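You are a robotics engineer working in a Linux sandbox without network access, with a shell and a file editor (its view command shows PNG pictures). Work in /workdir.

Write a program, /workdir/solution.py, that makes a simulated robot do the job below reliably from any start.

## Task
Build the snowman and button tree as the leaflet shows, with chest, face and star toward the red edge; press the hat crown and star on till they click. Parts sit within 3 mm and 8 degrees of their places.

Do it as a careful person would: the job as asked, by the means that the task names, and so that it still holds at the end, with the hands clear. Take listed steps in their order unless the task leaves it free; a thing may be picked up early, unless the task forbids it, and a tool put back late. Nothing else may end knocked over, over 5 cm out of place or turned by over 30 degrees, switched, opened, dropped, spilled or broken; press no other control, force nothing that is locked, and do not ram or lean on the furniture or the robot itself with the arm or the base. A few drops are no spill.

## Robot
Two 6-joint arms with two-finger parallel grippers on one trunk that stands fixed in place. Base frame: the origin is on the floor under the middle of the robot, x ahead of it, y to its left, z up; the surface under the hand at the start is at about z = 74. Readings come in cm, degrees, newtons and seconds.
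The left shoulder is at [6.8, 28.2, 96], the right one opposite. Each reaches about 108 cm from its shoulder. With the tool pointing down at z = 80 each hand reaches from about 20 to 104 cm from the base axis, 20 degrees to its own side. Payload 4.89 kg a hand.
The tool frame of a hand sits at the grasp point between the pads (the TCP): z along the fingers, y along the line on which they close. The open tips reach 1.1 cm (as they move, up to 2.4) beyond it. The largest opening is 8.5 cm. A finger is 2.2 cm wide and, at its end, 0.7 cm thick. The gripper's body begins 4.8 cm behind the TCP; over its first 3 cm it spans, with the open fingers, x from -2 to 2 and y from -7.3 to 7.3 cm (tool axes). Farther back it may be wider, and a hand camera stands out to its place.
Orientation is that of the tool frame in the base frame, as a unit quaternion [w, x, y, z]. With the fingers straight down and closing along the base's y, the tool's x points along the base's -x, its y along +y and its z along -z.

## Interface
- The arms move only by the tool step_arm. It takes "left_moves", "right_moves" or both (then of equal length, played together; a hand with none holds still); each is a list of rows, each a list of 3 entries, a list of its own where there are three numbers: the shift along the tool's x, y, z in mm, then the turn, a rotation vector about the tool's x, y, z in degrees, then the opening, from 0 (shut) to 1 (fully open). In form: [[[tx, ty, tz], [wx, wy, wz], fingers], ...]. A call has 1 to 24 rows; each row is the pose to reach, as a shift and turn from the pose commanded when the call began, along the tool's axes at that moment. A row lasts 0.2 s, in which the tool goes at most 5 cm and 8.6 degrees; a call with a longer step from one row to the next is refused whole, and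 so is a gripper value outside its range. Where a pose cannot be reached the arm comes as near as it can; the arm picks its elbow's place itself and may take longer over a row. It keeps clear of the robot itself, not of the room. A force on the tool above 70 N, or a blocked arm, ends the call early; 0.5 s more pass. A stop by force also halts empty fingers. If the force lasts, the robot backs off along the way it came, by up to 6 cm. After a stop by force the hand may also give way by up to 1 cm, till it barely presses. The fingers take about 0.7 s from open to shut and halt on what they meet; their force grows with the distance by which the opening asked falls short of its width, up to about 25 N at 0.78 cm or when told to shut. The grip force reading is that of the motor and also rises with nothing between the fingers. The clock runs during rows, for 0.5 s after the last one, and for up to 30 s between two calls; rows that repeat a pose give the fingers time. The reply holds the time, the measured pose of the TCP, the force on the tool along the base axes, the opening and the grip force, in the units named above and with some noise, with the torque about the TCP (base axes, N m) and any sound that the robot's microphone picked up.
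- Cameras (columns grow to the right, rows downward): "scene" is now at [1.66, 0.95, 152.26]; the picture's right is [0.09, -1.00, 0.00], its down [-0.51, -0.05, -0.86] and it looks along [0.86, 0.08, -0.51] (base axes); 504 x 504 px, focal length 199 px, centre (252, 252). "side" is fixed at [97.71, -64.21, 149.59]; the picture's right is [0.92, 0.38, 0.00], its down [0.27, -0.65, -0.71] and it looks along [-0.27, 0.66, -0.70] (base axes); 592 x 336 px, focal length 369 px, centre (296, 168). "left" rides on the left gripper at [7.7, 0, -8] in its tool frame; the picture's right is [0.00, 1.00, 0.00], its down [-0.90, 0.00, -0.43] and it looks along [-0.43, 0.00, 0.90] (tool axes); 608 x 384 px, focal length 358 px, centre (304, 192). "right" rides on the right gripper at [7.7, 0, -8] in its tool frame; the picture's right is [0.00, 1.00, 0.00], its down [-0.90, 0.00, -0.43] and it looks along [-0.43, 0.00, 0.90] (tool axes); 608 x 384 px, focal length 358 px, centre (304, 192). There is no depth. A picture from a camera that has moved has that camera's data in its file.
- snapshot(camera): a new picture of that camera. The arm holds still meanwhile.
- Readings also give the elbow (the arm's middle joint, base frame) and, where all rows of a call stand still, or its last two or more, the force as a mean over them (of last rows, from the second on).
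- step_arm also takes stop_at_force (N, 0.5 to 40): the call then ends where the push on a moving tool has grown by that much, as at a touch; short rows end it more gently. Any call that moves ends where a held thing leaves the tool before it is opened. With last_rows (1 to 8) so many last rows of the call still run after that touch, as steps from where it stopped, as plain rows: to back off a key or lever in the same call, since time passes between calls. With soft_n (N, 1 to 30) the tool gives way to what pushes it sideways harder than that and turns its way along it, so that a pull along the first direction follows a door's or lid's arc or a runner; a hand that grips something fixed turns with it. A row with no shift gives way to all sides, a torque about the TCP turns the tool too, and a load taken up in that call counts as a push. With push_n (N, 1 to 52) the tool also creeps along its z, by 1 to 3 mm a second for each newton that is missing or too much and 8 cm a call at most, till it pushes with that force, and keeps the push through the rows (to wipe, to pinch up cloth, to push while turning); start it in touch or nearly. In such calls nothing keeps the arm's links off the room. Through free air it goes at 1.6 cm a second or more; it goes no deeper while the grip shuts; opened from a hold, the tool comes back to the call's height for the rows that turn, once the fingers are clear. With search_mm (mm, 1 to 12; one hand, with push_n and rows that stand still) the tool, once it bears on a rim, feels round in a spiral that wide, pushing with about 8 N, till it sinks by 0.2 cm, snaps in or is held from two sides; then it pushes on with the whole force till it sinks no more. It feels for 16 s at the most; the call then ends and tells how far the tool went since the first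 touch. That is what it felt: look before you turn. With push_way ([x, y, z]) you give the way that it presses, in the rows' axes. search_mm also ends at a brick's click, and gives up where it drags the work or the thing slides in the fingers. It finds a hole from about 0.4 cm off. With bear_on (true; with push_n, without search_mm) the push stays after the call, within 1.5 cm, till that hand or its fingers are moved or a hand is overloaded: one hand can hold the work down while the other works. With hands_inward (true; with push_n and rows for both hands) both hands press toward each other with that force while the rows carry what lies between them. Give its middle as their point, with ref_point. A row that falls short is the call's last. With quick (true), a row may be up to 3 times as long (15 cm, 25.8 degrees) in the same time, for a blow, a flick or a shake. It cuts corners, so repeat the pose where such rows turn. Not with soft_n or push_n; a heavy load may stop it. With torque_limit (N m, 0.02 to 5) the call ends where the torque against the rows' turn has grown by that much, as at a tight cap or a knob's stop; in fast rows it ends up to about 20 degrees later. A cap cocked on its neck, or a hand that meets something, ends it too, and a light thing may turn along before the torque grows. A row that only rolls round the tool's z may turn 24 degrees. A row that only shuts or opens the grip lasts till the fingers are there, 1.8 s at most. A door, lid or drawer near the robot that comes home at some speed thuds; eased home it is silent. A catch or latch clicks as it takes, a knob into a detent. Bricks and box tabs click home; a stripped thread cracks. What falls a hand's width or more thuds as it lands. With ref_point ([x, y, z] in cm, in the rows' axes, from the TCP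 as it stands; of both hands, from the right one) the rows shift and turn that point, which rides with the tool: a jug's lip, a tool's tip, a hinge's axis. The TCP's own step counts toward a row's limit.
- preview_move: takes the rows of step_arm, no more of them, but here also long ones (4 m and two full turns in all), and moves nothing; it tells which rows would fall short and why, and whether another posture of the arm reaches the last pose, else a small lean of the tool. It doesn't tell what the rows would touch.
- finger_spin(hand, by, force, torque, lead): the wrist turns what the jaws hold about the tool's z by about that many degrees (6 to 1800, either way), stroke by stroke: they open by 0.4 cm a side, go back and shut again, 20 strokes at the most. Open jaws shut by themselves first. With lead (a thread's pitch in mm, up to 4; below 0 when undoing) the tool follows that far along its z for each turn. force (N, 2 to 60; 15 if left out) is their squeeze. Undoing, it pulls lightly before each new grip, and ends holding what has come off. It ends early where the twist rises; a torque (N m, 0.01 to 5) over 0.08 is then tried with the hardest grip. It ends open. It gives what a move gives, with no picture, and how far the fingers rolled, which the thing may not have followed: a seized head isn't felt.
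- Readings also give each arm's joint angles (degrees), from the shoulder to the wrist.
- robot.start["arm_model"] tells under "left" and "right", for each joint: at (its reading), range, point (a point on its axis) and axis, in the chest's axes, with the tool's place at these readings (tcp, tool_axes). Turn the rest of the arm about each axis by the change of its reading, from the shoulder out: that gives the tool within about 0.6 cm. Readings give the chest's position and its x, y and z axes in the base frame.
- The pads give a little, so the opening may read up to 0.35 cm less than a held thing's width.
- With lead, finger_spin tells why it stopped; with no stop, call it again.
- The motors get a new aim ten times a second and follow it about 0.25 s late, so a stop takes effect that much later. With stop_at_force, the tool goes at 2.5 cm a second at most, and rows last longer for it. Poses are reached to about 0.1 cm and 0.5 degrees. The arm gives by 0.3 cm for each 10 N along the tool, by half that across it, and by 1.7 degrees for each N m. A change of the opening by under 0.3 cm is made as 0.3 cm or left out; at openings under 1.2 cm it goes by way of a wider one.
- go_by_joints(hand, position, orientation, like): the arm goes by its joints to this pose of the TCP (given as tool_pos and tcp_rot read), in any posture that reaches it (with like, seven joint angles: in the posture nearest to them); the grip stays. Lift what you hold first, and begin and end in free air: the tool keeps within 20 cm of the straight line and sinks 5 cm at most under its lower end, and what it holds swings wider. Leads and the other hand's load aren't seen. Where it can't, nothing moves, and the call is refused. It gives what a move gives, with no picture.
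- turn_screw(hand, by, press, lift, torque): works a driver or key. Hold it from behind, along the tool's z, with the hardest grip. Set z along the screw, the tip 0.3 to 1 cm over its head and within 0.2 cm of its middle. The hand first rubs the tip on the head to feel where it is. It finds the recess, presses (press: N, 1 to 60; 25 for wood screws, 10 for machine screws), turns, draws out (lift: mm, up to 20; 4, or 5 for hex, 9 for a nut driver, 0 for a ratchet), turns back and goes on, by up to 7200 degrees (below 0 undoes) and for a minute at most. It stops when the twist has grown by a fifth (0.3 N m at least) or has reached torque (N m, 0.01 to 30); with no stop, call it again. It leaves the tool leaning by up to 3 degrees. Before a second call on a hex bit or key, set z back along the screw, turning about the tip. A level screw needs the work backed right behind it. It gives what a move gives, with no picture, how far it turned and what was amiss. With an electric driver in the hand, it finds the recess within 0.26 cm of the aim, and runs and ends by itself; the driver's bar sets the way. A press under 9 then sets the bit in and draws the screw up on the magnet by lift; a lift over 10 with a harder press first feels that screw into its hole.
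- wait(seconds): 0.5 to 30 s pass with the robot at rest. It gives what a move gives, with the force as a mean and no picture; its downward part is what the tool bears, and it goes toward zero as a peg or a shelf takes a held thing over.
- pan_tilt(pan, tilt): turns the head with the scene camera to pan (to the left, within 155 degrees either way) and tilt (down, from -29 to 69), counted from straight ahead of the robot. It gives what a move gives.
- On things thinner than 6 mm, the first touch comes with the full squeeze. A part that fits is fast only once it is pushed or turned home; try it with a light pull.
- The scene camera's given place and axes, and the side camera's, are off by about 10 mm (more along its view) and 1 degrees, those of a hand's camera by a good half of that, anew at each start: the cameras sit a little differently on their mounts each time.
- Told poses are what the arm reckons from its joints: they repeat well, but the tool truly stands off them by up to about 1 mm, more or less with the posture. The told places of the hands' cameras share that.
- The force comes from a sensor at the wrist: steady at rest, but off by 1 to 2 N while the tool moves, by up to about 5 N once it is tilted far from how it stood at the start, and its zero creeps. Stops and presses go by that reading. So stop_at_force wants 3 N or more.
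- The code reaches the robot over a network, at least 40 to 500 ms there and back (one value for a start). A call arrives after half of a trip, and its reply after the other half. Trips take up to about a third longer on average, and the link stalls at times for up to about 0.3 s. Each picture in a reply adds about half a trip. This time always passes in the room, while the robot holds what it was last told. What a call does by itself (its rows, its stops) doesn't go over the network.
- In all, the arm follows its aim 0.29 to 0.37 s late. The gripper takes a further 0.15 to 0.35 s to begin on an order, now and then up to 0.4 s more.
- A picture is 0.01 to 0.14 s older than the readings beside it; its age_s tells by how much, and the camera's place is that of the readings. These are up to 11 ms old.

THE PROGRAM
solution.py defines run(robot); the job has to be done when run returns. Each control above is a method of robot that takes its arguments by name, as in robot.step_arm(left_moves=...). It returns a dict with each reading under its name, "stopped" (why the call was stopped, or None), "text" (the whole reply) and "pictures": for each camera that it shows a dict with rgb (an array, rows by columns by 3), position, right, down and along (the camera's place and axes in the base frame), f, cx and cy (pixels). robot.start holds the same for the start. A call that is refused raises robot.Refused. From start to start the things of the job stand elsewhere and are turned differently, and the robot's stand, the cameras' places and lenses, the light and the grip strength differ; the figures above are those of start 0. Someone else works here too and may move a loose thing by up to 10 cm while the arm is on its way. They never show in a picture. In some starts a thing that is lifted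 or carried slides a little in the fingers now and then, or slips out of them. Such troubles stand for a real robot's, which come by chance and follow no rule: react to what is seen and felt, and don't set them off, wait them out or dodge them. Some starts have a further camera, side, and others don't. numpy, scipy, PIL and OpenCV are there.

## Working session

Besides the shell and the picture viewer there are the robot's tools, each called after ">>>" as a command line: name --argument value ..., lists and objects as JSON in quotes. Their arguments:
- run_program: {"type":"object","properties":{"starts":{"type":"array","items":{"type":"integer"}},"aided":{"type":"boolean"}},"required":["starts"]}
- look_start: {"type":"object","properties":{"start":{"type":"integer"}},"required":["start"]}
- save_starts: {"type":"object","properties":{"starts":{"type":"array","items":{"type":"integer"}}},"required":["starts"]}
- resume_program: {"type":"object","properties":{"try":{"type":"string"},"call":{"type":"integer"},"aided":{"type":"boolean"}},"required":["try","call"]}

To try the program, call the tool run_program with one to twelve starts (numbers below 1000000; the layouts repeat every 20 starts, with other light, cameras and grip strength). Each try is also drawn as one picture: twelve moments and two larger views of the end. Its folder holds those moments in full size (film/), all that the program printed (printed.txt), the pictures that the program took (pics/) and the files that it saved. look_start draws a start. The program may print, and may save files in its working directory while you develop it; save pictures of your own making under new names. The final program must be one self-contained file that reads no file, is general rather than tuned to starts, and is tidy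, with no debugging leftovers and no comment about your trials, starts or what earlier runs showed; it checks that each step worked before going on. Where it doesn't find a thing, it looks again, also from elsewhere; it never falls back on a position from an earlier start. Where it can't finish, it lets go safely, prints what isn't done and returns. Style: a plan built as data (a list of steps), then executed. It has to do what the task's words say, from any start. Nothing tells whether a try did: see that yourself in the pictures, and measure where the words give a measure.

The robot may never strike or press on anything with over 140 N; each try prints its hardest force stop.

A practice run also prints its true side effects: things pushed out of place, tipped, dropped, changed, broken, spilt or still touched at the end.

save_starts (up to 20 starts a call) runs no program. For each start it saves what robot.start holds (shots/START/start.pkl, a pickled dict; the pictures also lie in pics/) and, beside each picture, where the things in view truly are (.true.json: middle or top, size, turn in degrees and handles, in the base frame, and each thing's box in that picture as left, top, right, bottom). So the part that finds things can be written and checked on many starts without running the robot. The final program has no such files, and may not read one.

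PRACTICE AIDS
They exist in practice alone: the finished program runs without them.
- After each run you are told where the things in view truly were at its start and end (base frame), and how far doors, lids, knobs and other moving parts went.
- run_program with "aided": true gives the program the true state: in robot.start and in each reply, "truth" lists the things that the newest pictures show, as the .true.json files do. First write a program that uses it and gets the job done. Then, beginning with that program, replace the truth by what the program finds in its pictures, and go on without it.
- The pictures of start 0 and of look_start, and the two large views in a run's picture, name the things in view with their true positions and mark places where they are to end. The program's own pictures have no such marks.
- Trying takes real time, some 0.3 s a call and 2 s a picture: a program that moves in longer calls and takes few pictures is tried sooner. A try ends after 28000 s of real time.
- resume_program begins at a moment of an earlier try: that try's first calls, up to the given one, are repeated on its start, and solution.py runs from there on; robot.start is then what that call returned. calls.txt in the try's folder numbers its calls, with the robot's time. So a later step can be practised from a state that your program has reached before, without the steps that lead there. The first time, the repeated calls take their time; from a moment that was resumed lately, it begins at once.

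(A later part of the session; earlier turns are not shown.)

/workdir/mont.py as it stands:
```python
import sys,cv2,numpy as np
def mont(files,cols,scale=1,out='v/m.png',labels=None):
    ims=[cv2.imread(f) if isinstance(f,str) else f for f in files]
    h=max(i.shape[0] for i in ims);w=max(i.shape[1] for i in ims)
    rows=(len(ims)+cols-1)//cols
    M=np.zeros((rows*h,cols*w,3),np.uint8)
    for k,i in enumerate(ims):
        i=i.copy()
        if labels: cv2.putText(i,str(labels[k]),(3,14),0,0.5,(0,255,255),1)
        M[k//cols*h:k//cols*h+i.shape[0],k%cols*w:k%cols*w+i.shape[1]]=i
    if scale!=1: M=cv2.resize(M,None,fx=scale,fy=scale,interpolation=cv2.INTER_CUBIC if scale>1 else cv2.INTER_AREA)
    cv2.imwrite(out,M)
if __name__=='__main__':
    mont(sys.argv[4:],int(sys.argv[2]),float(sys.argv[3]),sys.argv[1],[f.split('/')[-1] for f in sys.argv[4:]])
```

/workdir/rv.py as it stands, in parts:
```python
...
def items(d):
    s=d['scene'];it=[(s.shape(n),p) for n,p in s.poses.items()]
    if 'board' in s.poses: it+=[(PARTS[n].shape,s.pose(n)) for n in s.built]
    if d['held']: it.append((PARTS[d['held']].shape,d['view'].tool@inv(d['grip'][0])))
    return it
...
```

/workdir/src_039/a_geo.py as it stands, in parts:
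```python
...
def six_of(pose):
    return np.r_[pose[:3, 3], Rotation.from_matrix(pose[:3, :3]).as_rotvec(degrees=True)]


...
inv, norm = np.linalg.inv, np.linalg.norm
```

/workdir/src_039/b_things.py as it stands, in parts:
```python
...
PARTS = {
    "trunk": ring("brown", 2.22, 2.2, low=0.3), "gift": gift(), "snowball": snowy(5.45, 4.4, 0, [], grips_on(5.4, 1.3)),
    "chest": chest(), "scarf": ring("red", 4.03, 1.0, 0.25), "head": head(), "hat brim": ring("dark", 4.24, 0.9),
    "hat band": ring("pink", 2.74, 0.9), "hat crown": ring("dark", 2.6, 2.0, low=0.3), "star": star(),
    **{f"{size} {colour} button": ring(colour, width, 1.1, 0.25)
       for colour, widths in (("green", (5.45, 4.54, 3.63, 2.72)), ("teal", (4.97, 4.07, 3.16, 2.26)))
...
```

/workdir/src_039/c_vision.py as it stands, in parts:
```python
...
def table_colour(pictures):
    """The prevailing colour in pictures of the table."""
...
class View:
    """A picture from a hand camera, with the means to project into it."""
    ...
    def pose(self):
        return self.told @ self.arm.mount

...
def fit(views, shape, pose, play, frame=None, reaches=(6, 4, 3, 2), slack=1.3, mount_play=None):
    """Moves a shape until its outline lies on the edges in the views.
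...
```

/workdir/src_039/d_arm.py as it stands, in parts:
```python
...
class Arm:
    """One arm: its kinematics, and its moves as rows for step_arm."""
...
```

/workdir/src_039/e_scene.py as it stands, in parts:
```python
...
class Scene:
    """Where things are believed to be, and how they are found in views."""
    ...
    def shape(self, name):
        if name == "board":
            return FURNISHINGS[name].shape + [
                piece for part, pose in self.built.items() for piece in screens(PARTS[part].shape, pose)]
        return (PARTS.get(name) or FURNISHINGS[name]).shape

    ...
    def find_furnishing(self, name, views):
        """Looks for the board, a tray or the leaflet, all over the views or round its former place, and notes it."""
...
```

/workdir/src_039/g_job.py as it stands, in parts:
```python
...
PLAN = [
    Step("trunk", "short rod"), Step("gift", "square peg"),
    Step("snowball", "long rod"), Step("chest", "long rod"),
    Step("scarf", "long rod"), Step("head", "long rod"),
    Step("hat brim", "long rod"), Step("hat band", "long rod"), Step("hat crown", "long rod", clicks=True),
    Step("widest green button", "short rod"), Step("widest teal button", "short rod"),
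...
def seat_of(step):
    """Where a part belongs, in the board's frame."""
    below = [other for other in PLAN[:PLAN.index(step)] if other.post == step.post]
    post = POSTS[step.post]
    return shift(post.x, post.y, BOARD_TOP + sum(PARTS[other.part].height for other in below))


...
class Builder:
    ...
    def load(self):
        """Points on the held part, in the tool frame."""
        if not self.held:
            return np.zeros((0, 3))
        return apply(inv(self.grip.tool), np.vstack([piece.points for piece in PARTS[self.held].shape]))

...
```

View /workdir/v/a.png

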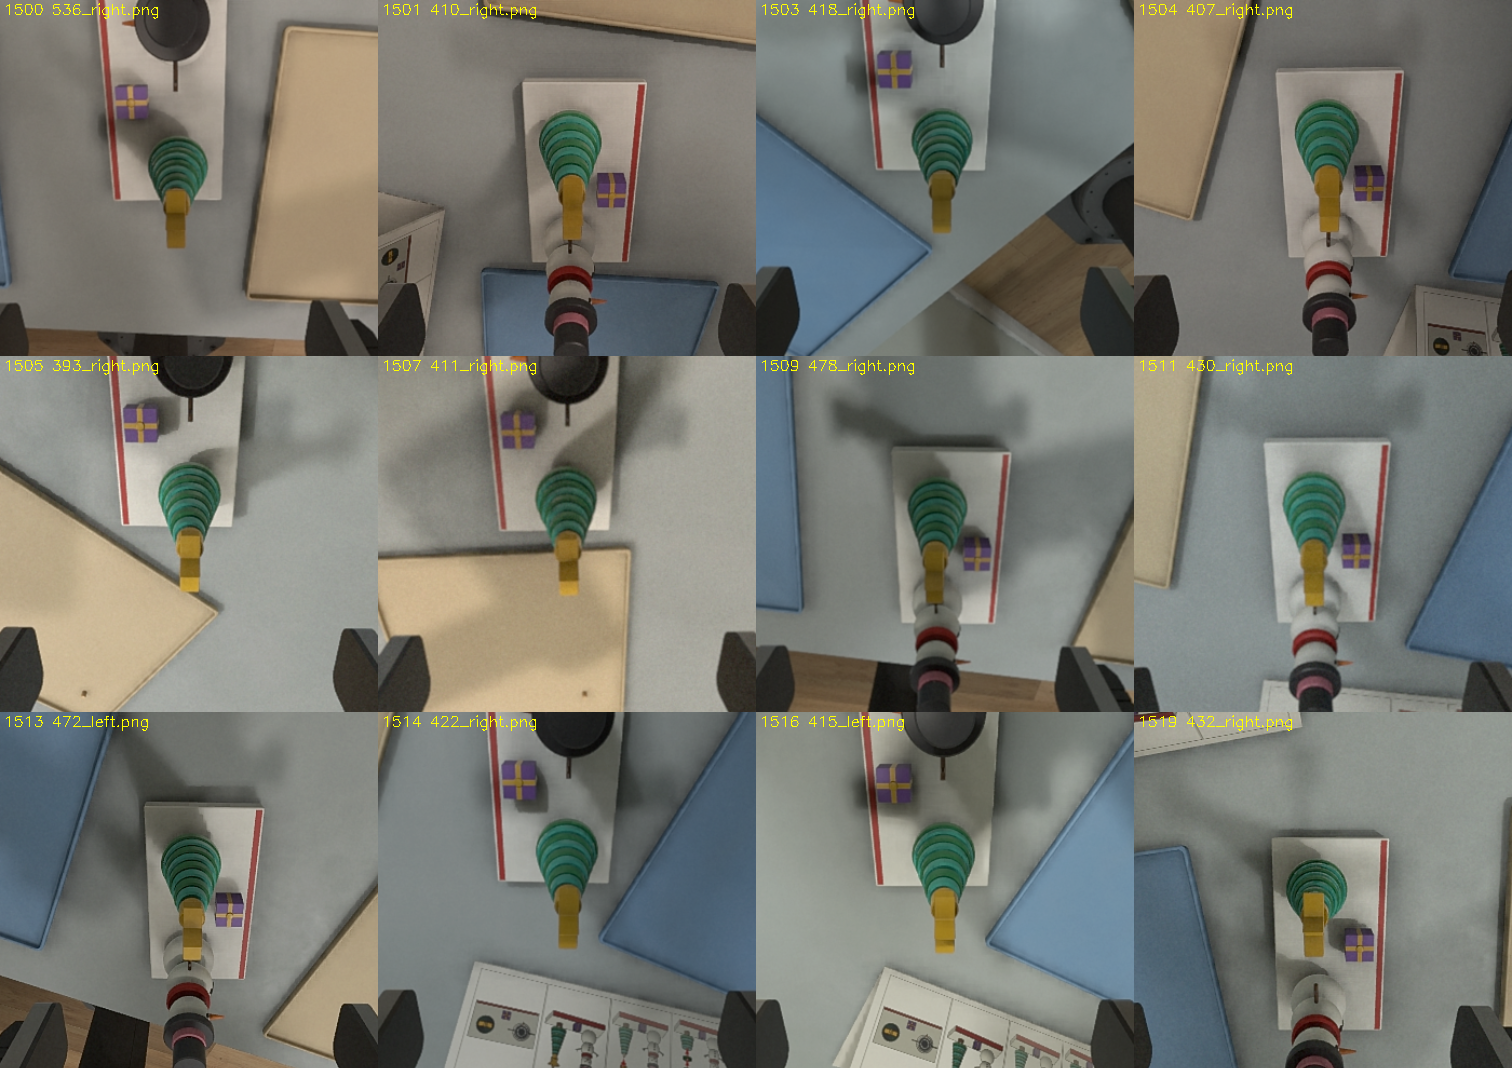

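```bash
cd /workdir && cat runs/039_start1500/pics/536_right.json | cut -c1-400; echo; cat > meas.py <<'E'
from dev import *
import json
from PIL import Image
def pic(f):
    d=json.load(open(f[:-4]+'.json'));d=d.get('camera',d) if isinstance(d.get('camera'),dict) else d;d['rgb']=np.array(Image.open(f).convert('RGB'));return d
for r in sorted(glob.glob(f'runs/{sys.argv[1]}_*'))[int(sys.argv[2])::2]:
    F=[f for f in sorted(glob.glob(r+'/pics/*.png')) if f.endswith(('left.png','right.png')) and not f.split('/')[-1].startswith('000')]
    arms={s:Arm(fr,s) for s in('left','right')};side=lambda f:'left' if f.endswith('left.png') else 'right'
    for s,a in arms.items(): a.table_colour=table_colour([pic(f)['rgb'] for f in F[:12] if side(f)==s][:5]);a.gap=8.5
    V=[View(pic(f),arms[side(f)]) for f in F[:20]];S=Scene(74.);S.find_furnishing('board',V[:12])
    for s,a in arms.items():
        f=fit([v for v in V if v.arm is a],S.shape('board'),S.poses['board'],[2,2,.1,0,0,5],reaches=(16,12,8,6,4,3,2,2),mount_play=[.7,.7,1.2,.7,.7,.7])
    S.poses['board']=f.pose;R={n:[] for n in('gift','hat crown','star')}
    S.built={st.part:seat_of(st) for st in PLAN[:9]}
    for f in F[-42:]:
        v=View(pic(f),arms[side(f)])
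        b=fit([v],S.shape('board'),S.poses['board'],[1,1,0,0,0,3],reaches=(14,10,6,4,3,2),slack=2)
        if b.points<100 or b.support<.85: continue
        S.poses['board']=b.pose
        for n in R:
            if n=='star' and f!=F[-1]: continue
            seat=b.pose@seat_of([s for s in PLAN if s.part==n][0]);p=PARTS[n]
            g=fit([v],p.shape,seat,[.08,.08,.5,0,0,8*bool(p.period)],None,(8,5,3,2),1.6)
            if g.support>.6 and g.points>25: R[n].append(six_of(inv(seat)@g.pose)[[0,1,2,5]])
    print(r[-4:],*[f"| {n} n={len(x)} {np.median(x,0).round(2) if x else ''}" for n,x in R.items()],flush=True)
E
(python meas.py 039 0 > v/o1.txt 2>&1 & python meas.py 039 1 > v/o2.txt 2>&1; wait); sort v/o1.txt v/o2.txt
```

```text
{"position": [85.95, -1.29, 112.57], "right": [0.0701, -0.9975, 0.0017], "down": [-0.9217, -0.0641, 0.3827], "along": [-0.3816, -0.0283, -0.9239], "f": 358.4, "cx": 304.0, "cy": 192.0, "age_s": 0.083}

1500 | gift n=9 [-0.02  0.04 -0.1  -0.07] | hat crown n=5 [-0.01 -0.01  0.21  0.  ] | star n=1 [ 0.01  0.02 -0.04 -1.08]
1501 | gift n=18 [-0.03  0.03 -0.09  0.03] | hat crown n=9 [ 0.   -0.01  0.25 -0.  ] | star n=0 
1503 | gift n=11 [-0.04  0.01 -0.06 -0.01] | hat crown n=3 [ 0.02  0.02  0.14 -0.  ] | star n=0 
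1504 | gift n=4 [-0.06  0.01  0.04 -0.01] | hat crown n=1 [-0.02 -0.04  0.14  0.  ] | star n=0 
1505 | gift n=22 [-0.03 -0.03  0.    0.23] | hat crown n=8 [ 0.    0.05  0.31 -0.  ] | star n=0 
1507 | gift n=19 [-0.02  0.01 -0.13  0.01] | hat crown n=10 [-0.02  0.01  0.17  0.  ] | star n=0 
1509 | gift n=6 [ 0.01  0.   -0.07  0.32] | hat crown n=6 [ 0.    0.01  0.18 -0.  ] | star n=1 [-0.   -0.01  0.07 -0.43]
1511 | gift n=19 [-0.05  0.03 -0.   -0.03] | hat crown n=8 [-0.02  0.01  0.22  0.  ] | star n=0 
1513 | gift n=6 [-0.01  0.   -0.11  0.14] | hat crown n=4 [-0.02 -0.01  0.12 -0.  ] | star n=1 [0.   0.04 0.12 1.09]
1514 | gift n=13 [-0.   -0.03 -0.04  0.75] | hat crown n=10 [-0.02  0.01  0.13 -0.  ] | star n=0 
1516 | gift n=6 [-0.03 -0.04  0.06  0.12] | hat crown n=3 [-0.04 -0.02  0.21  0.  ] | star n=0 
1519 | gift n=7 [-0.03  0.   -0.08  0.06] | hat crown n=5 [-0.02 -0.01  0.15  0.  ] | star n=1 [-0.05  0.   -0.01  0.2 ]
```

```bash
cd /workdir && md5sum solution.py final_039.py && wc -l solution.py && python -m py_compile solution.py && echo compiled && grep -nE "open\(|pickle|np\.load|imwrite|\.save\(|truth" solution.py | head; ls; ls -d tries/* 2>/dev/null | tail -15
```

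```text
ba25eac181fac5b34b76bfd99f8aa57d  solution.py
ba25eac181fac5b34b76bfd99f8aa57d  final_039.py
1821 solution.py
compiled
__pycache__
c0.npy
cal0.py
cal1.py
clean.py
dbg.py
dbg_long.py
dev.py
e1.py
e2.py
e3.py
e4.py
e5.py
e6.py
e7.py
e8.py
e9.py
ed.py
ev.py
ex.py
final.py
final_039.py
ih.py
lg.py
lib0.py
m1.py
m2.py
m3.py
m4.py
m5.py
m6.py
meas.py
mk.sh
mkexp.py
mont.py
off.py
pics
q1.py
q10.py
q11.py
q12.py
q13.py
q14.py
q15.py
q16.py
q17.py
q2.py
q3.py
q4.py
q5.py
q6.py
q7.py
q8.py
q9.py
rp.py
runs
rv.py
shots
sol_027.py
sol_035.py
solution.py
src
src_035
src_038
src_039
st.py
start0
t10.py
t11.py
t12.py
t13.py
t14.py
t15.py
t16.py
t17.py
t18.py
t19.py
t2.py
t20.py
t21.py
t22.py
t23.py
t24.py
t25.py
t26.py
t27.py
t28.py
t29.py
t3.py
t30.py
t31.py
t32.py
t33.py
t34.py
t35.py
t36.py
t37.py
t38.py
t39.py
t4.py
t40.py
t41.py
t42.py
t43.py
t44.py
t45.py
t46.py
t47.py
t48.py
t49.py
t5.py
t50.py
t6.py
t7.py
t8.py
t9.py
t_cal.py
t_ik.py
unused.py
v
x1.py
x_board.py
x_drag.py
x_drop.py
x_pinch.py
x_prev.py
x_star.py
```

```bash
cd /workdir && cat meas.py; sed -n 1,140p solution.py
```

```text
from dev import *
import json
from PIL import Image
def pic(f):
    d=json.load(open(f[:-4]+'.json'));d=d.get('camera',d) if isinstance(d.get('camera'),dict) else d;d['rgb']=np.array(Image.open(f).convert('RGB'));return d
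for r in sorted(glob.glob(f'runs/{sys.argv[1]}_*'))[int(sys.argv[2])::2]:
    F=[f for f in sorted(glob.glob(r+'/pics/*.png')) if f.endswith(('left.png','right.png')) and not f.split('/')[-1].startswith('000')]
    arms={s:Arm(fr,s) for s in('left','right')};side=lambda f:'left' if f.endswith('left.png') else 'right'
    for s,a in arms.items(): a.table_colour=table_colour([pic(f)['rgb'] for f in F[:12] if side(f)==s][:5]);a.gap=8.5
    V=[View(pic(f),arms[side(f)]) for f in F[:20]];S=Scene(74.);S.find_furnishing('board',V[:12])
    for s,a in arms.items():
        f=fit([v for v in V if v.arm is a],S.shape('board'),S.poses['board'],[2,2,.1,0,0,5],reaches=(16,12,8,6,4,3,2,2),mount_play=[.7,.7,1.2,.7,.7,.7])
    S.poses['board']=f.pose;R={n:[] for n in('gift','hat crown','star')}
    S.built={st.part:seat_of(st) for st in PLAN[:9]}
    for f in F[-42:]:
        v=View(pic(f),arms[side(f)])
        b=fit([v],S.shape('board'),S.poses['board'],[1,1,0,0,0,3],reaches=(14,10,6,4,3,2),slack=2)
        if b.points<100 or b.support<.85: continue
        S.poses['board']=b.pose
        for n in R:
            if n=='star' and f!=F[-1]: continue
            seat=b.pose@seat_of([s for s in PLAN if s.part==n][0]);p=PARTS[n]
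            g=fit([v],p.shape,seat,[.08,.08,.5,0,0,8*bool(p.period)],None,(8,5,3,2),1.6)
            if g.support>.6 and g.points>25: R[n].append(six_of(inv(seat)@g.pose)[[0,1,2,5]])
    print(r[-4:],*[f"| {n} n={len(x)} {np.median(x,0).round(2) if x else ''}" for n,x in R.items()],flush=True)
"""Builds the snowman and the button tree on the snow board.

The hand cameras find every thing by fitting a model of its outline. PLAN lists the parts in the leaflet's
order; each is taken, measured in the fingers, lowered onto its post by feel and checked in a picture.

Lengths are in cm, angles in degrees, poses are 4 x 4 matrices in the base frame.
"""
import re
from collections import namedtuple
from functools import lru_cache
from itertools import product

import cv2
import numpy as np
from scipy.ndimage import gaussian_filter1d
from scipy.spatial import ConvexHull
from scipy.spatial.transform import Rotation

# ---------------------------------------------------------------- geometry

X, Y, Z = 0, 1, 2


def turn(axis, degrees):
    """The pose turned about one axis; an array of angles gives an array of poses."""
    angle = np.radians(degrees)
    pose = np.zeros(np.shape(angle) + (4, 4))
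    j, k = (axis + 1) % 3, (axis + 2) % 3
    pose[..., axis, axis] = pose[..., 3, 3] = 1
    pose[..., j, j] = pose[..., k, k] = np.cos(angle)
    pose[..., k, j], pose[..., j, k] = np.sin(angle), -np.sin(angle)
    return pose


def shift(x=0.0, y=0.0, z=0.0):
    pose = turn(Z, np.zeros(np.broadcast(x, y, z).shape))
    pose[..., 0, 3], pose[..., 1, 3], pose[..., 2, 3] = x, y, z
    return pose


def nudge(six):
    """The pose given by a shift and a rotation vector."""
    pose = shift(*six[:3])
    pose[:3, :3] = Rotation.from_rotvec(six[3:], degrees=True).as_matrix()
    return pose


def six_of(pose):
    return np.r_[pose[:3, 3], Rotation.from_matrix(pose[:3, :3]).as_rotvec(degrees=True)]


def apply(pose, points):
    return np.asarray(points) @ np.swapaxes(pose[..., :3, :3], -1, -2) + (
        pose[..., None, :3, 3] if pose.ndim > 2 else pose[:3, 3])


def wrap(angle, period=360):
    return (angle + period / 2) % period - period / 2


def yaw_of(pose):
    return np.degrees(np.arctan2(pose[..., 1, 0], pose[..., 0, 0]))


def tilt_of(pose):
    return np.degrees(np.arccos(np.clip(pose[..., 2, 2], -1, 1)))


def apart(a, b):
    """The distance and the angle between two poses."""
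    six = six_of(inv(a) @ b)
    return norm(six[:3]), norm(six[3:])


def facing(heading, lean):
    """The tool pointing down, its body leaning toward the heading and its camera on top."""
    return turn(Z, heading) @ turn(Y, 180 + np.asarray(lean))


inv, norm = np.linalg.inv, np.linalg.norm

# ---------------------------------------------------------------- the things of the job

# A convex piece of one colour. A hollow one is a hole with that colour round it.
Piece = namedtuple("Piece", "colour points faces hollow", defaults=[False])


def solid(colour, points):
    hull = ConvexHull(points)
    return Piece(colour, hull.points[hull.vertices], np.unique(hull.equations.round(4), axis=0))


def mark(colour, points):
    """A flat patch of colour on a solid."""
    return Piece(colour, np.array(points, float), None)


def box(xs, ys, zs):
    return np.array(list(product(xs, ys, zs)), float)


def lathe(profile, count=32):
    """A round body about z from its (radius, height) profile."""
    angles = np.arange(count) * 2 * np.pi / count
    return np.array([(r * np.cos(a), r * np.sin(a), z) for r, z in profile for a in angles])


def disc(width, height, rounding):
    foot = [(width / 2 - rounding * inward, rounding * up) for inward, up in ((1, 0), (0.3, 0.3), (0, 1))]
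    return lathe(foot + [(r, height - z) for r, z in foot])


def ball(width, height):
    return lathe([(np.sqrt(width ** 2 / 4 - z ** 2), z + height / 2) for z in np.linspace(-height / 2, height / 2, 11)])


def stick(start, end, start_radius, end_radius):
    along = np.subtract(end, start)
    pose = shift(*start)
    pose[:3, :3] = Rotation.align_vectors([along], [[0, 0, 1]])[0].as_matrix()
    return apply(pose, lathe([(start_radius, 0), (end_radius, norm(along))], 10))


def finger_reach(gap):
    """How far the finger tips reach beyond the tool's origin at this opening."""
    return 2.4 - 5.715 * (1 - np.sqrt(1 - (gap / 11.43 - 0.109) ** 2))


def finger_blocks(gap):
    """Convex blocks round both fingers, in the tool frame."""
    tip, inner = finger_reach(gap), gap / 2
    pad = np.r_[box((-1.1, 1.1), (inner, inner + 0.75), [tip]),
                box((-1.1, 1.1), (inner, inner + 1.45), (tip - 0.6, tip - 3.75))]
    link = np.r_[box((-1.4, 1.4), (inner + 0.5, inner + 1.9), [tip - 3.2]),
                 box((-1.9, 1.9), (inner + 0.5, inner + 3.2), [tip - 4.6]),
                 box((-1.9, 1.9), (0.6, max(inner + 3.2, 6.0)), [-7.5])]
    return [block * [1, side, 1] for block in (pad, link) for side in (1, -1)]


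def hand_blocks(gap):
```

```bash
cd /workdir && ls runs | tail -30; d=$(ls -d runs/039_*1505* | head -1); echo $d; ls $d; ls $d/film; cat $d/printed.txt; tail -5 $d/calls.txt; ls $d/pics | tail -8; ls shots | head -3; ls shots/0 shots/0/pics; cat shots/0/pics/000_scene.true.json | head -80
```

```text
037_start1310
037_start1311
037_start1312
037_start1313
037_start1314
037_start1315
038_start1400
038_start1402
038_start1406
038_start1407
038_start1408
038_start1410
038_start1412
038_start1413
038_start1415
038_start1417
038_start1418
038_start1419
039_start1500
039_start1501
039_start1503
039_start1504
039_start1505
039_start1507
039_start1509
039_start1511
039_start1513
039_start1514
039_start1516
039_start1519
runs/039_start1505
calls.txt
film
film.png
pics
printed.txt
solution.py
00_0s.png
01_22s.png
02_46s.png
03_79s.png
04_133s.png
05_177s.png
06_236s.png
07_294s.png
08_367s.png
09_454s.png
10_565s.png
11_684s.png
The snowman and the tree are built.
346 676.1 s step_arm
347 677.5 s step_arm
348 679.6 s step_arm
349 679.7 s snapshot
350 683.4 s step_arm
377_right.json
377_right.png
382_right.json
382_right.png
386_right.json
386_right.png
393_right.json
393_right.png
0
1
10
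shots/0:
pics
start.pkl

shots/0/pics:
000_left.json
000_left.png
000_left.true.json
000_right.json
000_right.png
000_right.true.json
000_scene.json
000_scene.png
000_scene.true.json
000_side.json
000_side.png
000_side.true.json
{"time_s": 0.0, "things": [{"name": "snow board", "centre": [82.3, -0.4, 82.6], "size": [20.0, 11.0, 17.2], "yaw": -176.0, "tilt": 0, "foot_top_z": [74.0, 91.2], "box": [260, 269, 282, 314]}, {"name": "large snowball", "centre": [74.5, 29.8, 76.7], "size": [5.4, 5.4, 4.4], "yaw": -90.0, "tilt": 0, "foot_top_z": [74.5, 78.9], "box": [208, 299, 218, 309]}, {"name": "snowman chest", "centre": [83.7, 29.8, 76.3], "size": [8.6, 4.5, 3.7], "yaw": -90.0, "tilt": 0, "foot_top_z": [74.5, 78.2], "box": [209, 288, 224, 296]}, {"name": "scarf ring", "centre": [65.3, 38.3, 75.0], "size": [4.0, 4.0, 1.0], "yaw": -90.0, "tilt": 0, "foot_top_z": [74.5, 75.5], "box": [187, 315, 196, 322]}, {"name": "snowman head", "centre": [64.6, 21.3, 76.0], "size": [3.6, 4.9, 3.0], "yaw": -90.0, "tilt": 0, "foot_top_z": [74.5, 77.5], "box": [221, 316, 229, 325]}, {"name": "hat brim", "centre": [74.5, 21.3, 74.9], "size": [4.2, 4.2, 0.9], "yaw": -90.0, "tilt": 0, "foot_top_z": [74.5, 75.4], "box": [225, 304, 233, 311]}, {"name": "hat band", "centre": [85.3, 37.7, 74.9], "size": [2.7, 2.7, 0.9], "yaw": -47.0, "tilt": 0, "foot_top_z": [74.5, 75.4]}, {"name": "tree trunk", "centre": [74.5, -15.7, 75.6], "size": [2.2, 2.2, 2.2], "yaw": -90.0, "tilt": 0, "foot_top_z": [74.5, 76.7]}, {"name": "widest green tree button", "centre": [74.5, -24.2, 75.0], "size": [5.4, 5.4, 1.1], "yaw": -90.0, "tilt": 0, "foot_top_z": [74.5, 75.6], "box": [312, 308, 323, 317]}, {"name": "widest teal tree button", "centre": [65.3, -15.7, 75.0], "size": [5.0, 5.0, 1.1], "yaw": -90.0, "tilt": 0, "foot_top_z":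 [74.5, 75.6], "box": [297, 322, 308, 331]}, {"name": "large green tree button", "centre": [84.2, -28.1, 75.0], "size": [4.5, 4.5, 1.1], "yaw": -119.0, "tilt": 0, "foot_top_z": [74.5, 75.6], "box": [317, 296, 326, 303]}, {"name": "large teal tree button", "centre": [65.3, -32.7, 75.0], "size": [4.0, 4.0, 1.1], "yaw": -90.0, "tilt": 0, "foot_top_z": [74.5, 75.6], "box": [335, 325, 345, 333]}, {"name": "medium green tree button", "centre": [90.9, -18.1, 74.5], "size": [3.6, 3.6, 1.1], "yaw": -116.0, "tilt": 0, "foot_top_z": [74.0, 75.1]}, {"name": "medium teal tree button", "centre": [74.5, -32.7, 75.0], "size": [3.2, 3.2, 1.1], "yaw": -90.0, "tilt": 0, "foot_top_z": [74.5, 75.6], "box": [331, 311, 338, 317]}, {"name": "small green tree button", "centre": [65.3, -24.2, 75.0], "size": [2.7, 2.7, 1.1], "yaw": -90.0, "tilt": 0, "foot_top_z": [74.5, 75.6]}, {"name": "small teal tree button", "centre": [85.9, 18.5, 75.0], "size": [2.2, 2.2, 1.1], "yaw": 20.0, "tilt": 0, "foot_top_z": [74.5, 75.6]}]}
```

```bash
cd /workdir && sed -n 140,400p solution.py
```

```text
def hand_blocks(gap):
    """Convex blocks round the whole gripper with its camera, in the tool frame."""
    camera = [(x, y, z) for x, z in ((6.4, -9.4), (8.6, -8.3), (10, -10.4), (7.6, -11.7)) for y in (-2.1, 2.1)]
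    return finger_blocks(gap) + [
        box((-2.2, 2.2), (-3.8, 3.8), (-4.8, -10.3)), lathe([(3.9, -10.3), (4.2, -20)], 12), np.array(camera),
        box((3, 7.6), (-1.5, 1.5), (-11.2, -12.8)), box((-5.7, -2.8), (-2.5, 2.5), (-8.3, -12.1))]


def skin(blocks, spacing):
    """Points spread over the faces of convex blocks."""
    points = [np.vstack(blocks)]
    for block in blocks:
        for corners in block[ConvexHull(block).simplices]:
            count = int(norm(corners - np.roll(corners, 1, 0), axis=1).max() / spacing) + 1
            shares = np.array([(i, j, count - i - j) for i in range(count + 1) for j in range(count + 1 - i)])
            points.append(shares @ corners / count)
    points = np.vstack(points)
    _, kept = np.unique((points / spacing * 1.3).round(), axis=0, return_index=True)
    return np.vstack([*blocks, points[kept]])


@lru_cache(maxsize=None)
def hand_points(gap):
    return skin(hand_blocks(gap), 0.6)


# A grip is a tool pose in the part's frame, the part's width between the pads, a cost, how much
# higher it may be taken, and whether it is firm enough to fit the part with.
Grip = namedtuple("Grip", "tool width cost leeway firm", defaults=[True])
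Post = namedtuple("Post", "x y top")
# period: the turn after which a part looks the same. rests: the ways in which it can lie, upright first.
# details: further outlines that show while it is held.
Part = namedtuple("Part", "shape height period rests grips details", defaults=[[]])
Furnishing = namedtuple("Furnishing", "patch shape bulk yaws twins margin")

UPRIGHT = np.eye(4)
LEANS = {33: 0.0, 42: 0.4, 22: 0.8, 52: 1.5}
ALL_ROUND = range(0, 360, 10)


def grips_on(width, low, headings=ALL_ROUND, leans=LEANS, rest=UPRIGHT, centre=(0, 0, 0), cost=0.0, leeway=0.7):
    """Grips with level jaws on a resting part, the pads' lowest corner this low over the ground.

    The tool leans, so that a rod coming up through the part passes in front of the palm.
    """
    x, y, _ = apply(rest, centre)
    return [Grip(inv(rest) @ shift(x, y, low) @ turn(Z, heading) @ shift(0.15 * np.sign(lean)) @ facing(0, lean)
                 @ shift(1.1 * np.sign(lean), 0, -finger_reach(width)), width, cost + extra, leeway)
            for heading in headings for lean, extra in leans.items()]


def ring(colour, width, height, rounding=0.15, low=0.15):
    grips = grips_on(width, low, leeway=0.5 * height - low)
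    return Part([solid(colour, disc(width, height, rounding))], height, 0, [UPRIGHT], grips)


def snowy(width, height, period, trimmings, grips):
    hole = Piece("white", lathe([(0.57, height + 0.01)]), None, hollow=True)
    return Part([solid("white", ball(width, height)), *trimmings], height, period, [UPRIGHT], grips, [hole])


def chest():
    arms = [solid("twig", stick((2 * side, 0, 2.17), (4.25 * side, 0, 3.12), 0.17, 0.17)) for side in (1, -1)]
    grips = [grip for slant in (0, 12, -12, 24, -24)
             for grip in grips_on(4.5, 1.0, (slant, slant + 180), cost=abs(slant) / 60)]
    return snowy(4.55, 3.7, 360, arms, grips)


def head():
    nose = solid("orange", stick((0, -1.6, 1.45), (0, -3.25, 1.45), 0.31, 0.06))
    grips = [grip for slant in (0, 12, -12, 24, -24, 36, -36)
             for grip in grips_on(3.6, 0.6, (slant + 90, slant - 90), cost=abs(slant) / 90)]
    return snowy(3.63, 3.0, 360, [nose], grips)


def gift():
    ribbons = [mark("yellow", box((-x, x), (-y, y), [2.42])) for x, y in ((0.22, 1.3), (1.3, 0.22))]
    return Part([solid("purple", box((-1.315, 1.315), (-1.315, 1.315), (0, 2.4))), *ribbons], 2.4, 90, [UPRIGHT],
                grips_on(2.6, 0.5, range(0, 360, 90)))


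def star():
    kite = [(0, 0), (-0.54, 0.74), (0, 2.1), (0.54, 0.74)]
    point = np.array([(x, y, z) for x, z in kite for y in (-0.58, 0.58)])
    shape = [solid("yellow", apply(shift(z=2.86) @ turn(Y, 72 * k), point)) for k in range(5)]
    lying = shift(0, 2.6, 0.95) @ turn(X, 95)
    steep = {45: 0.2, 38: 0.4, 55: 0.4, -45: 0.6, -38: 0.6, 0: 2}
    flat = {0: 0, 22: 0, 35: 0}
    by_points = grips_on(4.0, 0.15, (90, -90), steep, lying, (0, 0, 3.51), leeway=0.3)
    by_ends = grips_on(4.96, 0.15, (0, 180), flat, lying, (0, 0, 2.48), cost=2)
    by_stem = grips_on(1.8, 0.15, (90, -90), {0: 0}, lying, (0, 0, -0.1), cost=3)
    askew = [grip for side in (1, -1)
             for grip in grips_on(4.5, 0.15, (40 * side, 40 * side + 180), flat, lying, (0.55 * side, 0, 1.75), cost=4)]
    loose = [grip._replace(tool=turn(Z, face) @ grip.tool, firm=False)
             for grip in by_points + by_ends + by_stem + askew for face in (0, 180)]
    return Part(shape + [solid("yellow", disc(1.7, 2.05, 0.12))], 4.96, 180, [UPRIGHT, lying],
                grips_on(1.2, 2.35, (0, 180)) + loose)


PARTS = {
    "trunk": ring("brown", 2.22, 2.2, low=0.3), "gift": gift(), "snowball": snowy(5.45, 4.4, 0, [], grips_on(5.4, 1.3)),
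    "chest": chest(), "scarf": ring("red", 4.03, 1.0, 0.25), "head": head(), "hat brim": ring("dark", 4.24, 0.9),
    "hat band": ring("pink", 2.74, 0.9), "hat crown": ring("dark", 2.6, 2.0, low=0.3), "star": star(),
    **{f"{size} {colour} button": ring(colour, width, 1.1, 0.25)
       for colour, widths in (("green", (5.45, 4.54, 3.63, 2.72)), ("teal", (4.97, 4.07, 3.16, 2.26)))
       for size, width in zip(("widest", "large", "medium", "small"), widths)},
}

# How a tall part may lie after a fall: its further rests, the turns about its middle that hardly change its
# outline, and the signs that tell those apart. Signs are points by colour or by relief.
Fall = namedtuple("Fall", "rests twins signs")
END_FOR_END = turn(X, np.array([0, 180]))
ANY_FACE_UP = np.array([turn(Z, yaw) @ turn(X, tilt) for yaw in range(0, 360, 90) for tilt in (0, 90, 180)])


def lowest(shape, pose):
    return min(apply(pose, piece.points)[:, 2].min() for piece in shape)


def holes(*heights):
    return lathe([(0.25, z) for z in heights], 5)


def after_fall(name, twins, **signs):
    """Without twins, the part is a ball that may lie at any tilt."""
    part = PARTS[name]
    turns = [turn(X, 90) @ turn(Z, roll) for roll in range(0, part.period or 1, 90)] + [turn(X, 180)]
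    centred = [turned @ shift(z=-part.height / 2) for turned in turns]
    rests = [shift(z=-lowest(part.shape[:1], pose)) @ pose for pose in centred]
    return Fall([rest for rest in rests if lowest(part.shape, rest) > -0.1], twins, signs)


FALLS = {
    "trunk": after_fall("trunk", END_FOR_END),
    "hat crown": after_fall("hat crown", END_FOR_END, uneven=holes(0)),
    "gift": after_fall("gift", ANY_FACE_UP, pit=holes(0), yellow=lathe([(1.32, 0.6), (1.32, 1.8), (0.7, 2.4)], 4)),
    "snowball": after_fall("snowball", None, pit=holes(0, 4.4)),
    "chest": after_fall("chest", None, twig=np.r_[box((-3, 3), [0], [2.6]), box((-3.8, 3.8), [0], [2.93])],
                        pit=np.r_[holes(0, 3.7), box([0], [-2.1], (0.93, 2.8)), [(0, -2.3, 1.87)]]),
    "head": after_fall("head", None, orange=box([0], (-2.1, -2.6), [1.45]),
                       pit=np.r_[holes(0, 3), box((-0.71, 0.71), [-1.6], (2, 2.1)),
                                 box((-0.48, 0, 0.48), [-1.58], [0.65])]),
}

# In the board's frame the red edge lies toward -y, and so does the front of every part.
BOARD_TOP, TRAY_FLOOR, TRAY_RIM = 2.0, 0.5, 1.25
POSTS = {"long rod": Post(-5.6, 1.2, 17.2), "short rod": Post(5.6, 1.2, 14.4), "square peg": Post(0, -2.8, 3.3)}


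def rod(length):
    """A rod with its tapered tip at the origin."""
    return lathe([(0.4, -length), (0.4, -0.35), (0.21, 0)], 16)


ROD_TIP = [solid("wood", rod(1.6)), solid(None, lathe([(0.9, -1.3), (0.9, -1.2)], 8))]


def board():
    slab = box((-10, 10), (-5.5, 5.5), (0, BOARD_TOP))
    rods = [rod(top - BOARD_TOP) + [x, y, top] for x, y, top in (POSTS["long rod"], POSTS["short rod"])]
    x, y, top = POSTS["square peg"]
    shape = [mark("white", box((-10, 10), (-5.5, 5.5), [BOARD_TOP + 0.01])),
             mark("red", box((-9.8, 9.8), (-5.3, -4.7), [BOARD_TOP + 0.02])),
             *[solid("wood", points) for points in rods], solid(None, slab)]
    peg = box((x - 0.45, x + 0.45), (y - 0.45, y + 0.45), (0, top))
    return Furnishing(shape[0], shape, [slab, peg, *[points + [0, 0, 0.8] for points in rods]], (0, 180), (0, 180), 0.2)


def tray(colour, pegs=()):
    xs, ys = (-14.45, 14.45), (-13.35, 13.35)
    rims = [box((x, x - 0.4 * np.sign(x)), ys, [TRAY_RIM]) for x in xs]
    rims += [box(xs, (y, y - 0.4 * np.sign(y)), [TRAY_RIM]) for y in ys]
    bulk = [box(xs, ys, [TRAY_FLOOR]), *rims, *[lathe([(0.4, TRAY_FLOOR + 1)], 8) + [x, y, 0] for x, y in pegs]]
    return Furnishing(mark(colour, box(xs, ys, [TRAY_RIM])), [solid(colour, box(xs, ys, (0, TRAY_RIM)))],
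                      bulk, (0, 90), (0, 90), 0.15)


def leaflet():
    face = mark("paper", apply(turn(Y, -62), box((0, 29.7), (-21, 21), [0])))
    steps = [box((0.53 * z, 18), (-21, 21), [z + 2]) for z in range(0, 26, 2)]
    return Furnishing(face, [face], steps, (-27, 28), (0,), 1.2)


# The tan tray has a peg for the star; it is allowed for in both corners in which it can be.
FURNISHINGS = {"board": board(), "blue tray": tray("blue"), "tan tray": tray("tan", [(9.2, -8.5), (-9.2, 8.5)]),
               "leaflet": leaflet()}

# ---------------------------------------------------------------- vision

# Shades of each colour as log(R/G), log(B/G) and log(brightness), the table top being 0, 0, 0.
PALETTE = {
    "grey": [(0, 0, 0.05), (0, 0, -0.2), (0, 0, -0.45)],
    "white": [(0.045, -0.03, 0.45), (0.045, -0.03, 0.25), (0.05, -0.04, 0.05)],
    "dark": [(0.03, 0.01, -0.75), (0.03, 0.01, -1.1), (0, 0, -1.6)],
    "blue": [(-0.2, 0.2, -0.05), (-0.23, 0.22, -0.4), (-0.3, 0.25, -0.85)],
    "tan": [(0.13, -0.2, 0.35), (0.14, -0.22, 0.05), (0.17, -0.28, -0.35)],
    "wood": [(0.22, -0.36, 0.05), (0.27, -0.42, -0.35)],
    "brown": [(0.3, -0.22, -0.55), (0.24, -0.15, -0.9), (0.38, -0.3, -0.95), (0.25, -0.2, -1.4)],
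    "red": [(1.15, -0.08, -0.5), (0.8, -0.08, -0.35), (1.0, -0.1, -1.0)],
    "pink": [(0.55, 0.15, -0.05), (0.65, 0.17, -0.55), (0.35, 0.1, 0.15)],
    "green": [(-0.75, -0.48, -0.5), (-0.6, -0.42, -1.1), (-0.4, -0.3, -0.2)],
    "teal": [(-0.85, -0.12, -0.15), (-0.8, -0.14, -0.7), (-0.55, -0.15, -1.15), (-0.4, -0.08, 0.15)],
    "purple": [(0.25, 0.45, -0.2), (0.3, 0.58, -0.6), (0.3, 0.55, -1.1)],
    "yellow": [(0.28, -1.1, -0.1), (0.33, -1.15, -0.55), (0.22, -0.75, 0.1)],
    "orange": [(0.58, -0.55, -0.15), (0.62, -0.6, -0.6)],
}
SHADE_LOW, SHADE_STEP, SHADE_COUNT = np.array([-1.3, -1.7, -2.4]), np.array([0.025, 0.025, 0.08]), (120, 104, 44)
CAMERA = shift(7.7, 0, -8) @ turn(Y, -25.56) @ turn(Z, 90)


def likeness_tables():
    """For every shade, how likely it is to be each colour of the palette."""
    shades = (np.indices(SHADE_COUNT).reshape(3, -1).T + 0.5) * SHADE_STEP + SHADE_LOW
    nearness = {}
    for colour, samples in PALETTE.items():
        spreads = [[0.05 + 0.13 * np.hypot(r, b)] * 2 + [0.22] for r, b, _ in samples]
        squares = [(((shades - sample) / spread) ** 2).sum(1) for sample, spread in zip(samples, spreads)]
        nearness[colour] = (1 + np.min(squares, 0) / 6) ** -4
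    total = sum(nearness.values())
    nearness["twig"] = nearness["brown"] + nearness["dark"] + nearness["grey"] * (shades[:, 2] < -0.2)
    # Paper and the board are warmer than the table, however they are lit.
    warmth = shades[:, 0] - shades[:, 1]
    nearness["paper"] = total * np.interp(warmth, (0.025, 0.065, 0.16, 0.22), (0, 1, 1, 0)) * (abs(shades[:, 0]) < 0.15)
    return {colour: (value / total).astype(np.float32) for colour, value in nearness.items()}


LIKENESS = likeness_tables()


def table_colour(pictures):
    """The prevailing colour in pictures of the table."""
    pixels = np.vstack([rgb[:250:4, ::4].reshape(-1, 3) for rgb in pictures]) + 1.0
    pixels = pixels[pixels.mean(1) > 40]
    chroma = np.log(pixels[:, ::2] / pixels[:, 1:2])
    counts, edges, _ = np.histogram2d(*chroma.T, bins=np.linspace(-0.6, 0.6, 61))
    peak = np.unravel_index(np.argmax(cv2.GaussianBlur(counts, (0, 0), 1.2)), counts.shape)
    return np.median(pixels[abs(chroma - edges[list(peak)] - 0.01).max(1) < 0.05], 0)


def fill(image, pixels, value):
    corners = cv2.convexHull(np.clip(pixels * 8, -1e5, 1e5).round().astype(np.int32))
    cv2.fillConvexPoly(image, corners, value, shift=3)


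class View:
    """A picture from a hand camera, with the means to project into it."""

    def __init__(self, picture, arm):
        self.arm, self.gap = arm, arm.gap
        self.told = shift(*picture["position"])
        self.told[:3, :3] = Rotation.from_matrix(np.c_[picture["right"], picture["down"], picture["along"]]).as_matrix()
        self.tool = self.told @ inv(CAMERA)
        self.focal, self.middle = picture["f"], np.array([picture["cx"], picture["cy"]]) - 0.5
        self.raw = picture["rgb"]
        self.develop()
        self.uncover()

    def develop(self):
        """Balances the colours so that the table is grey, and notes each pixel's shade."""
        self.rgb = cv2.GaussianBlur((self.raw / self.arm.table_colour).astype(np.float32), (0, 0), 0.6)
        level = self.rgb + 0.08
```

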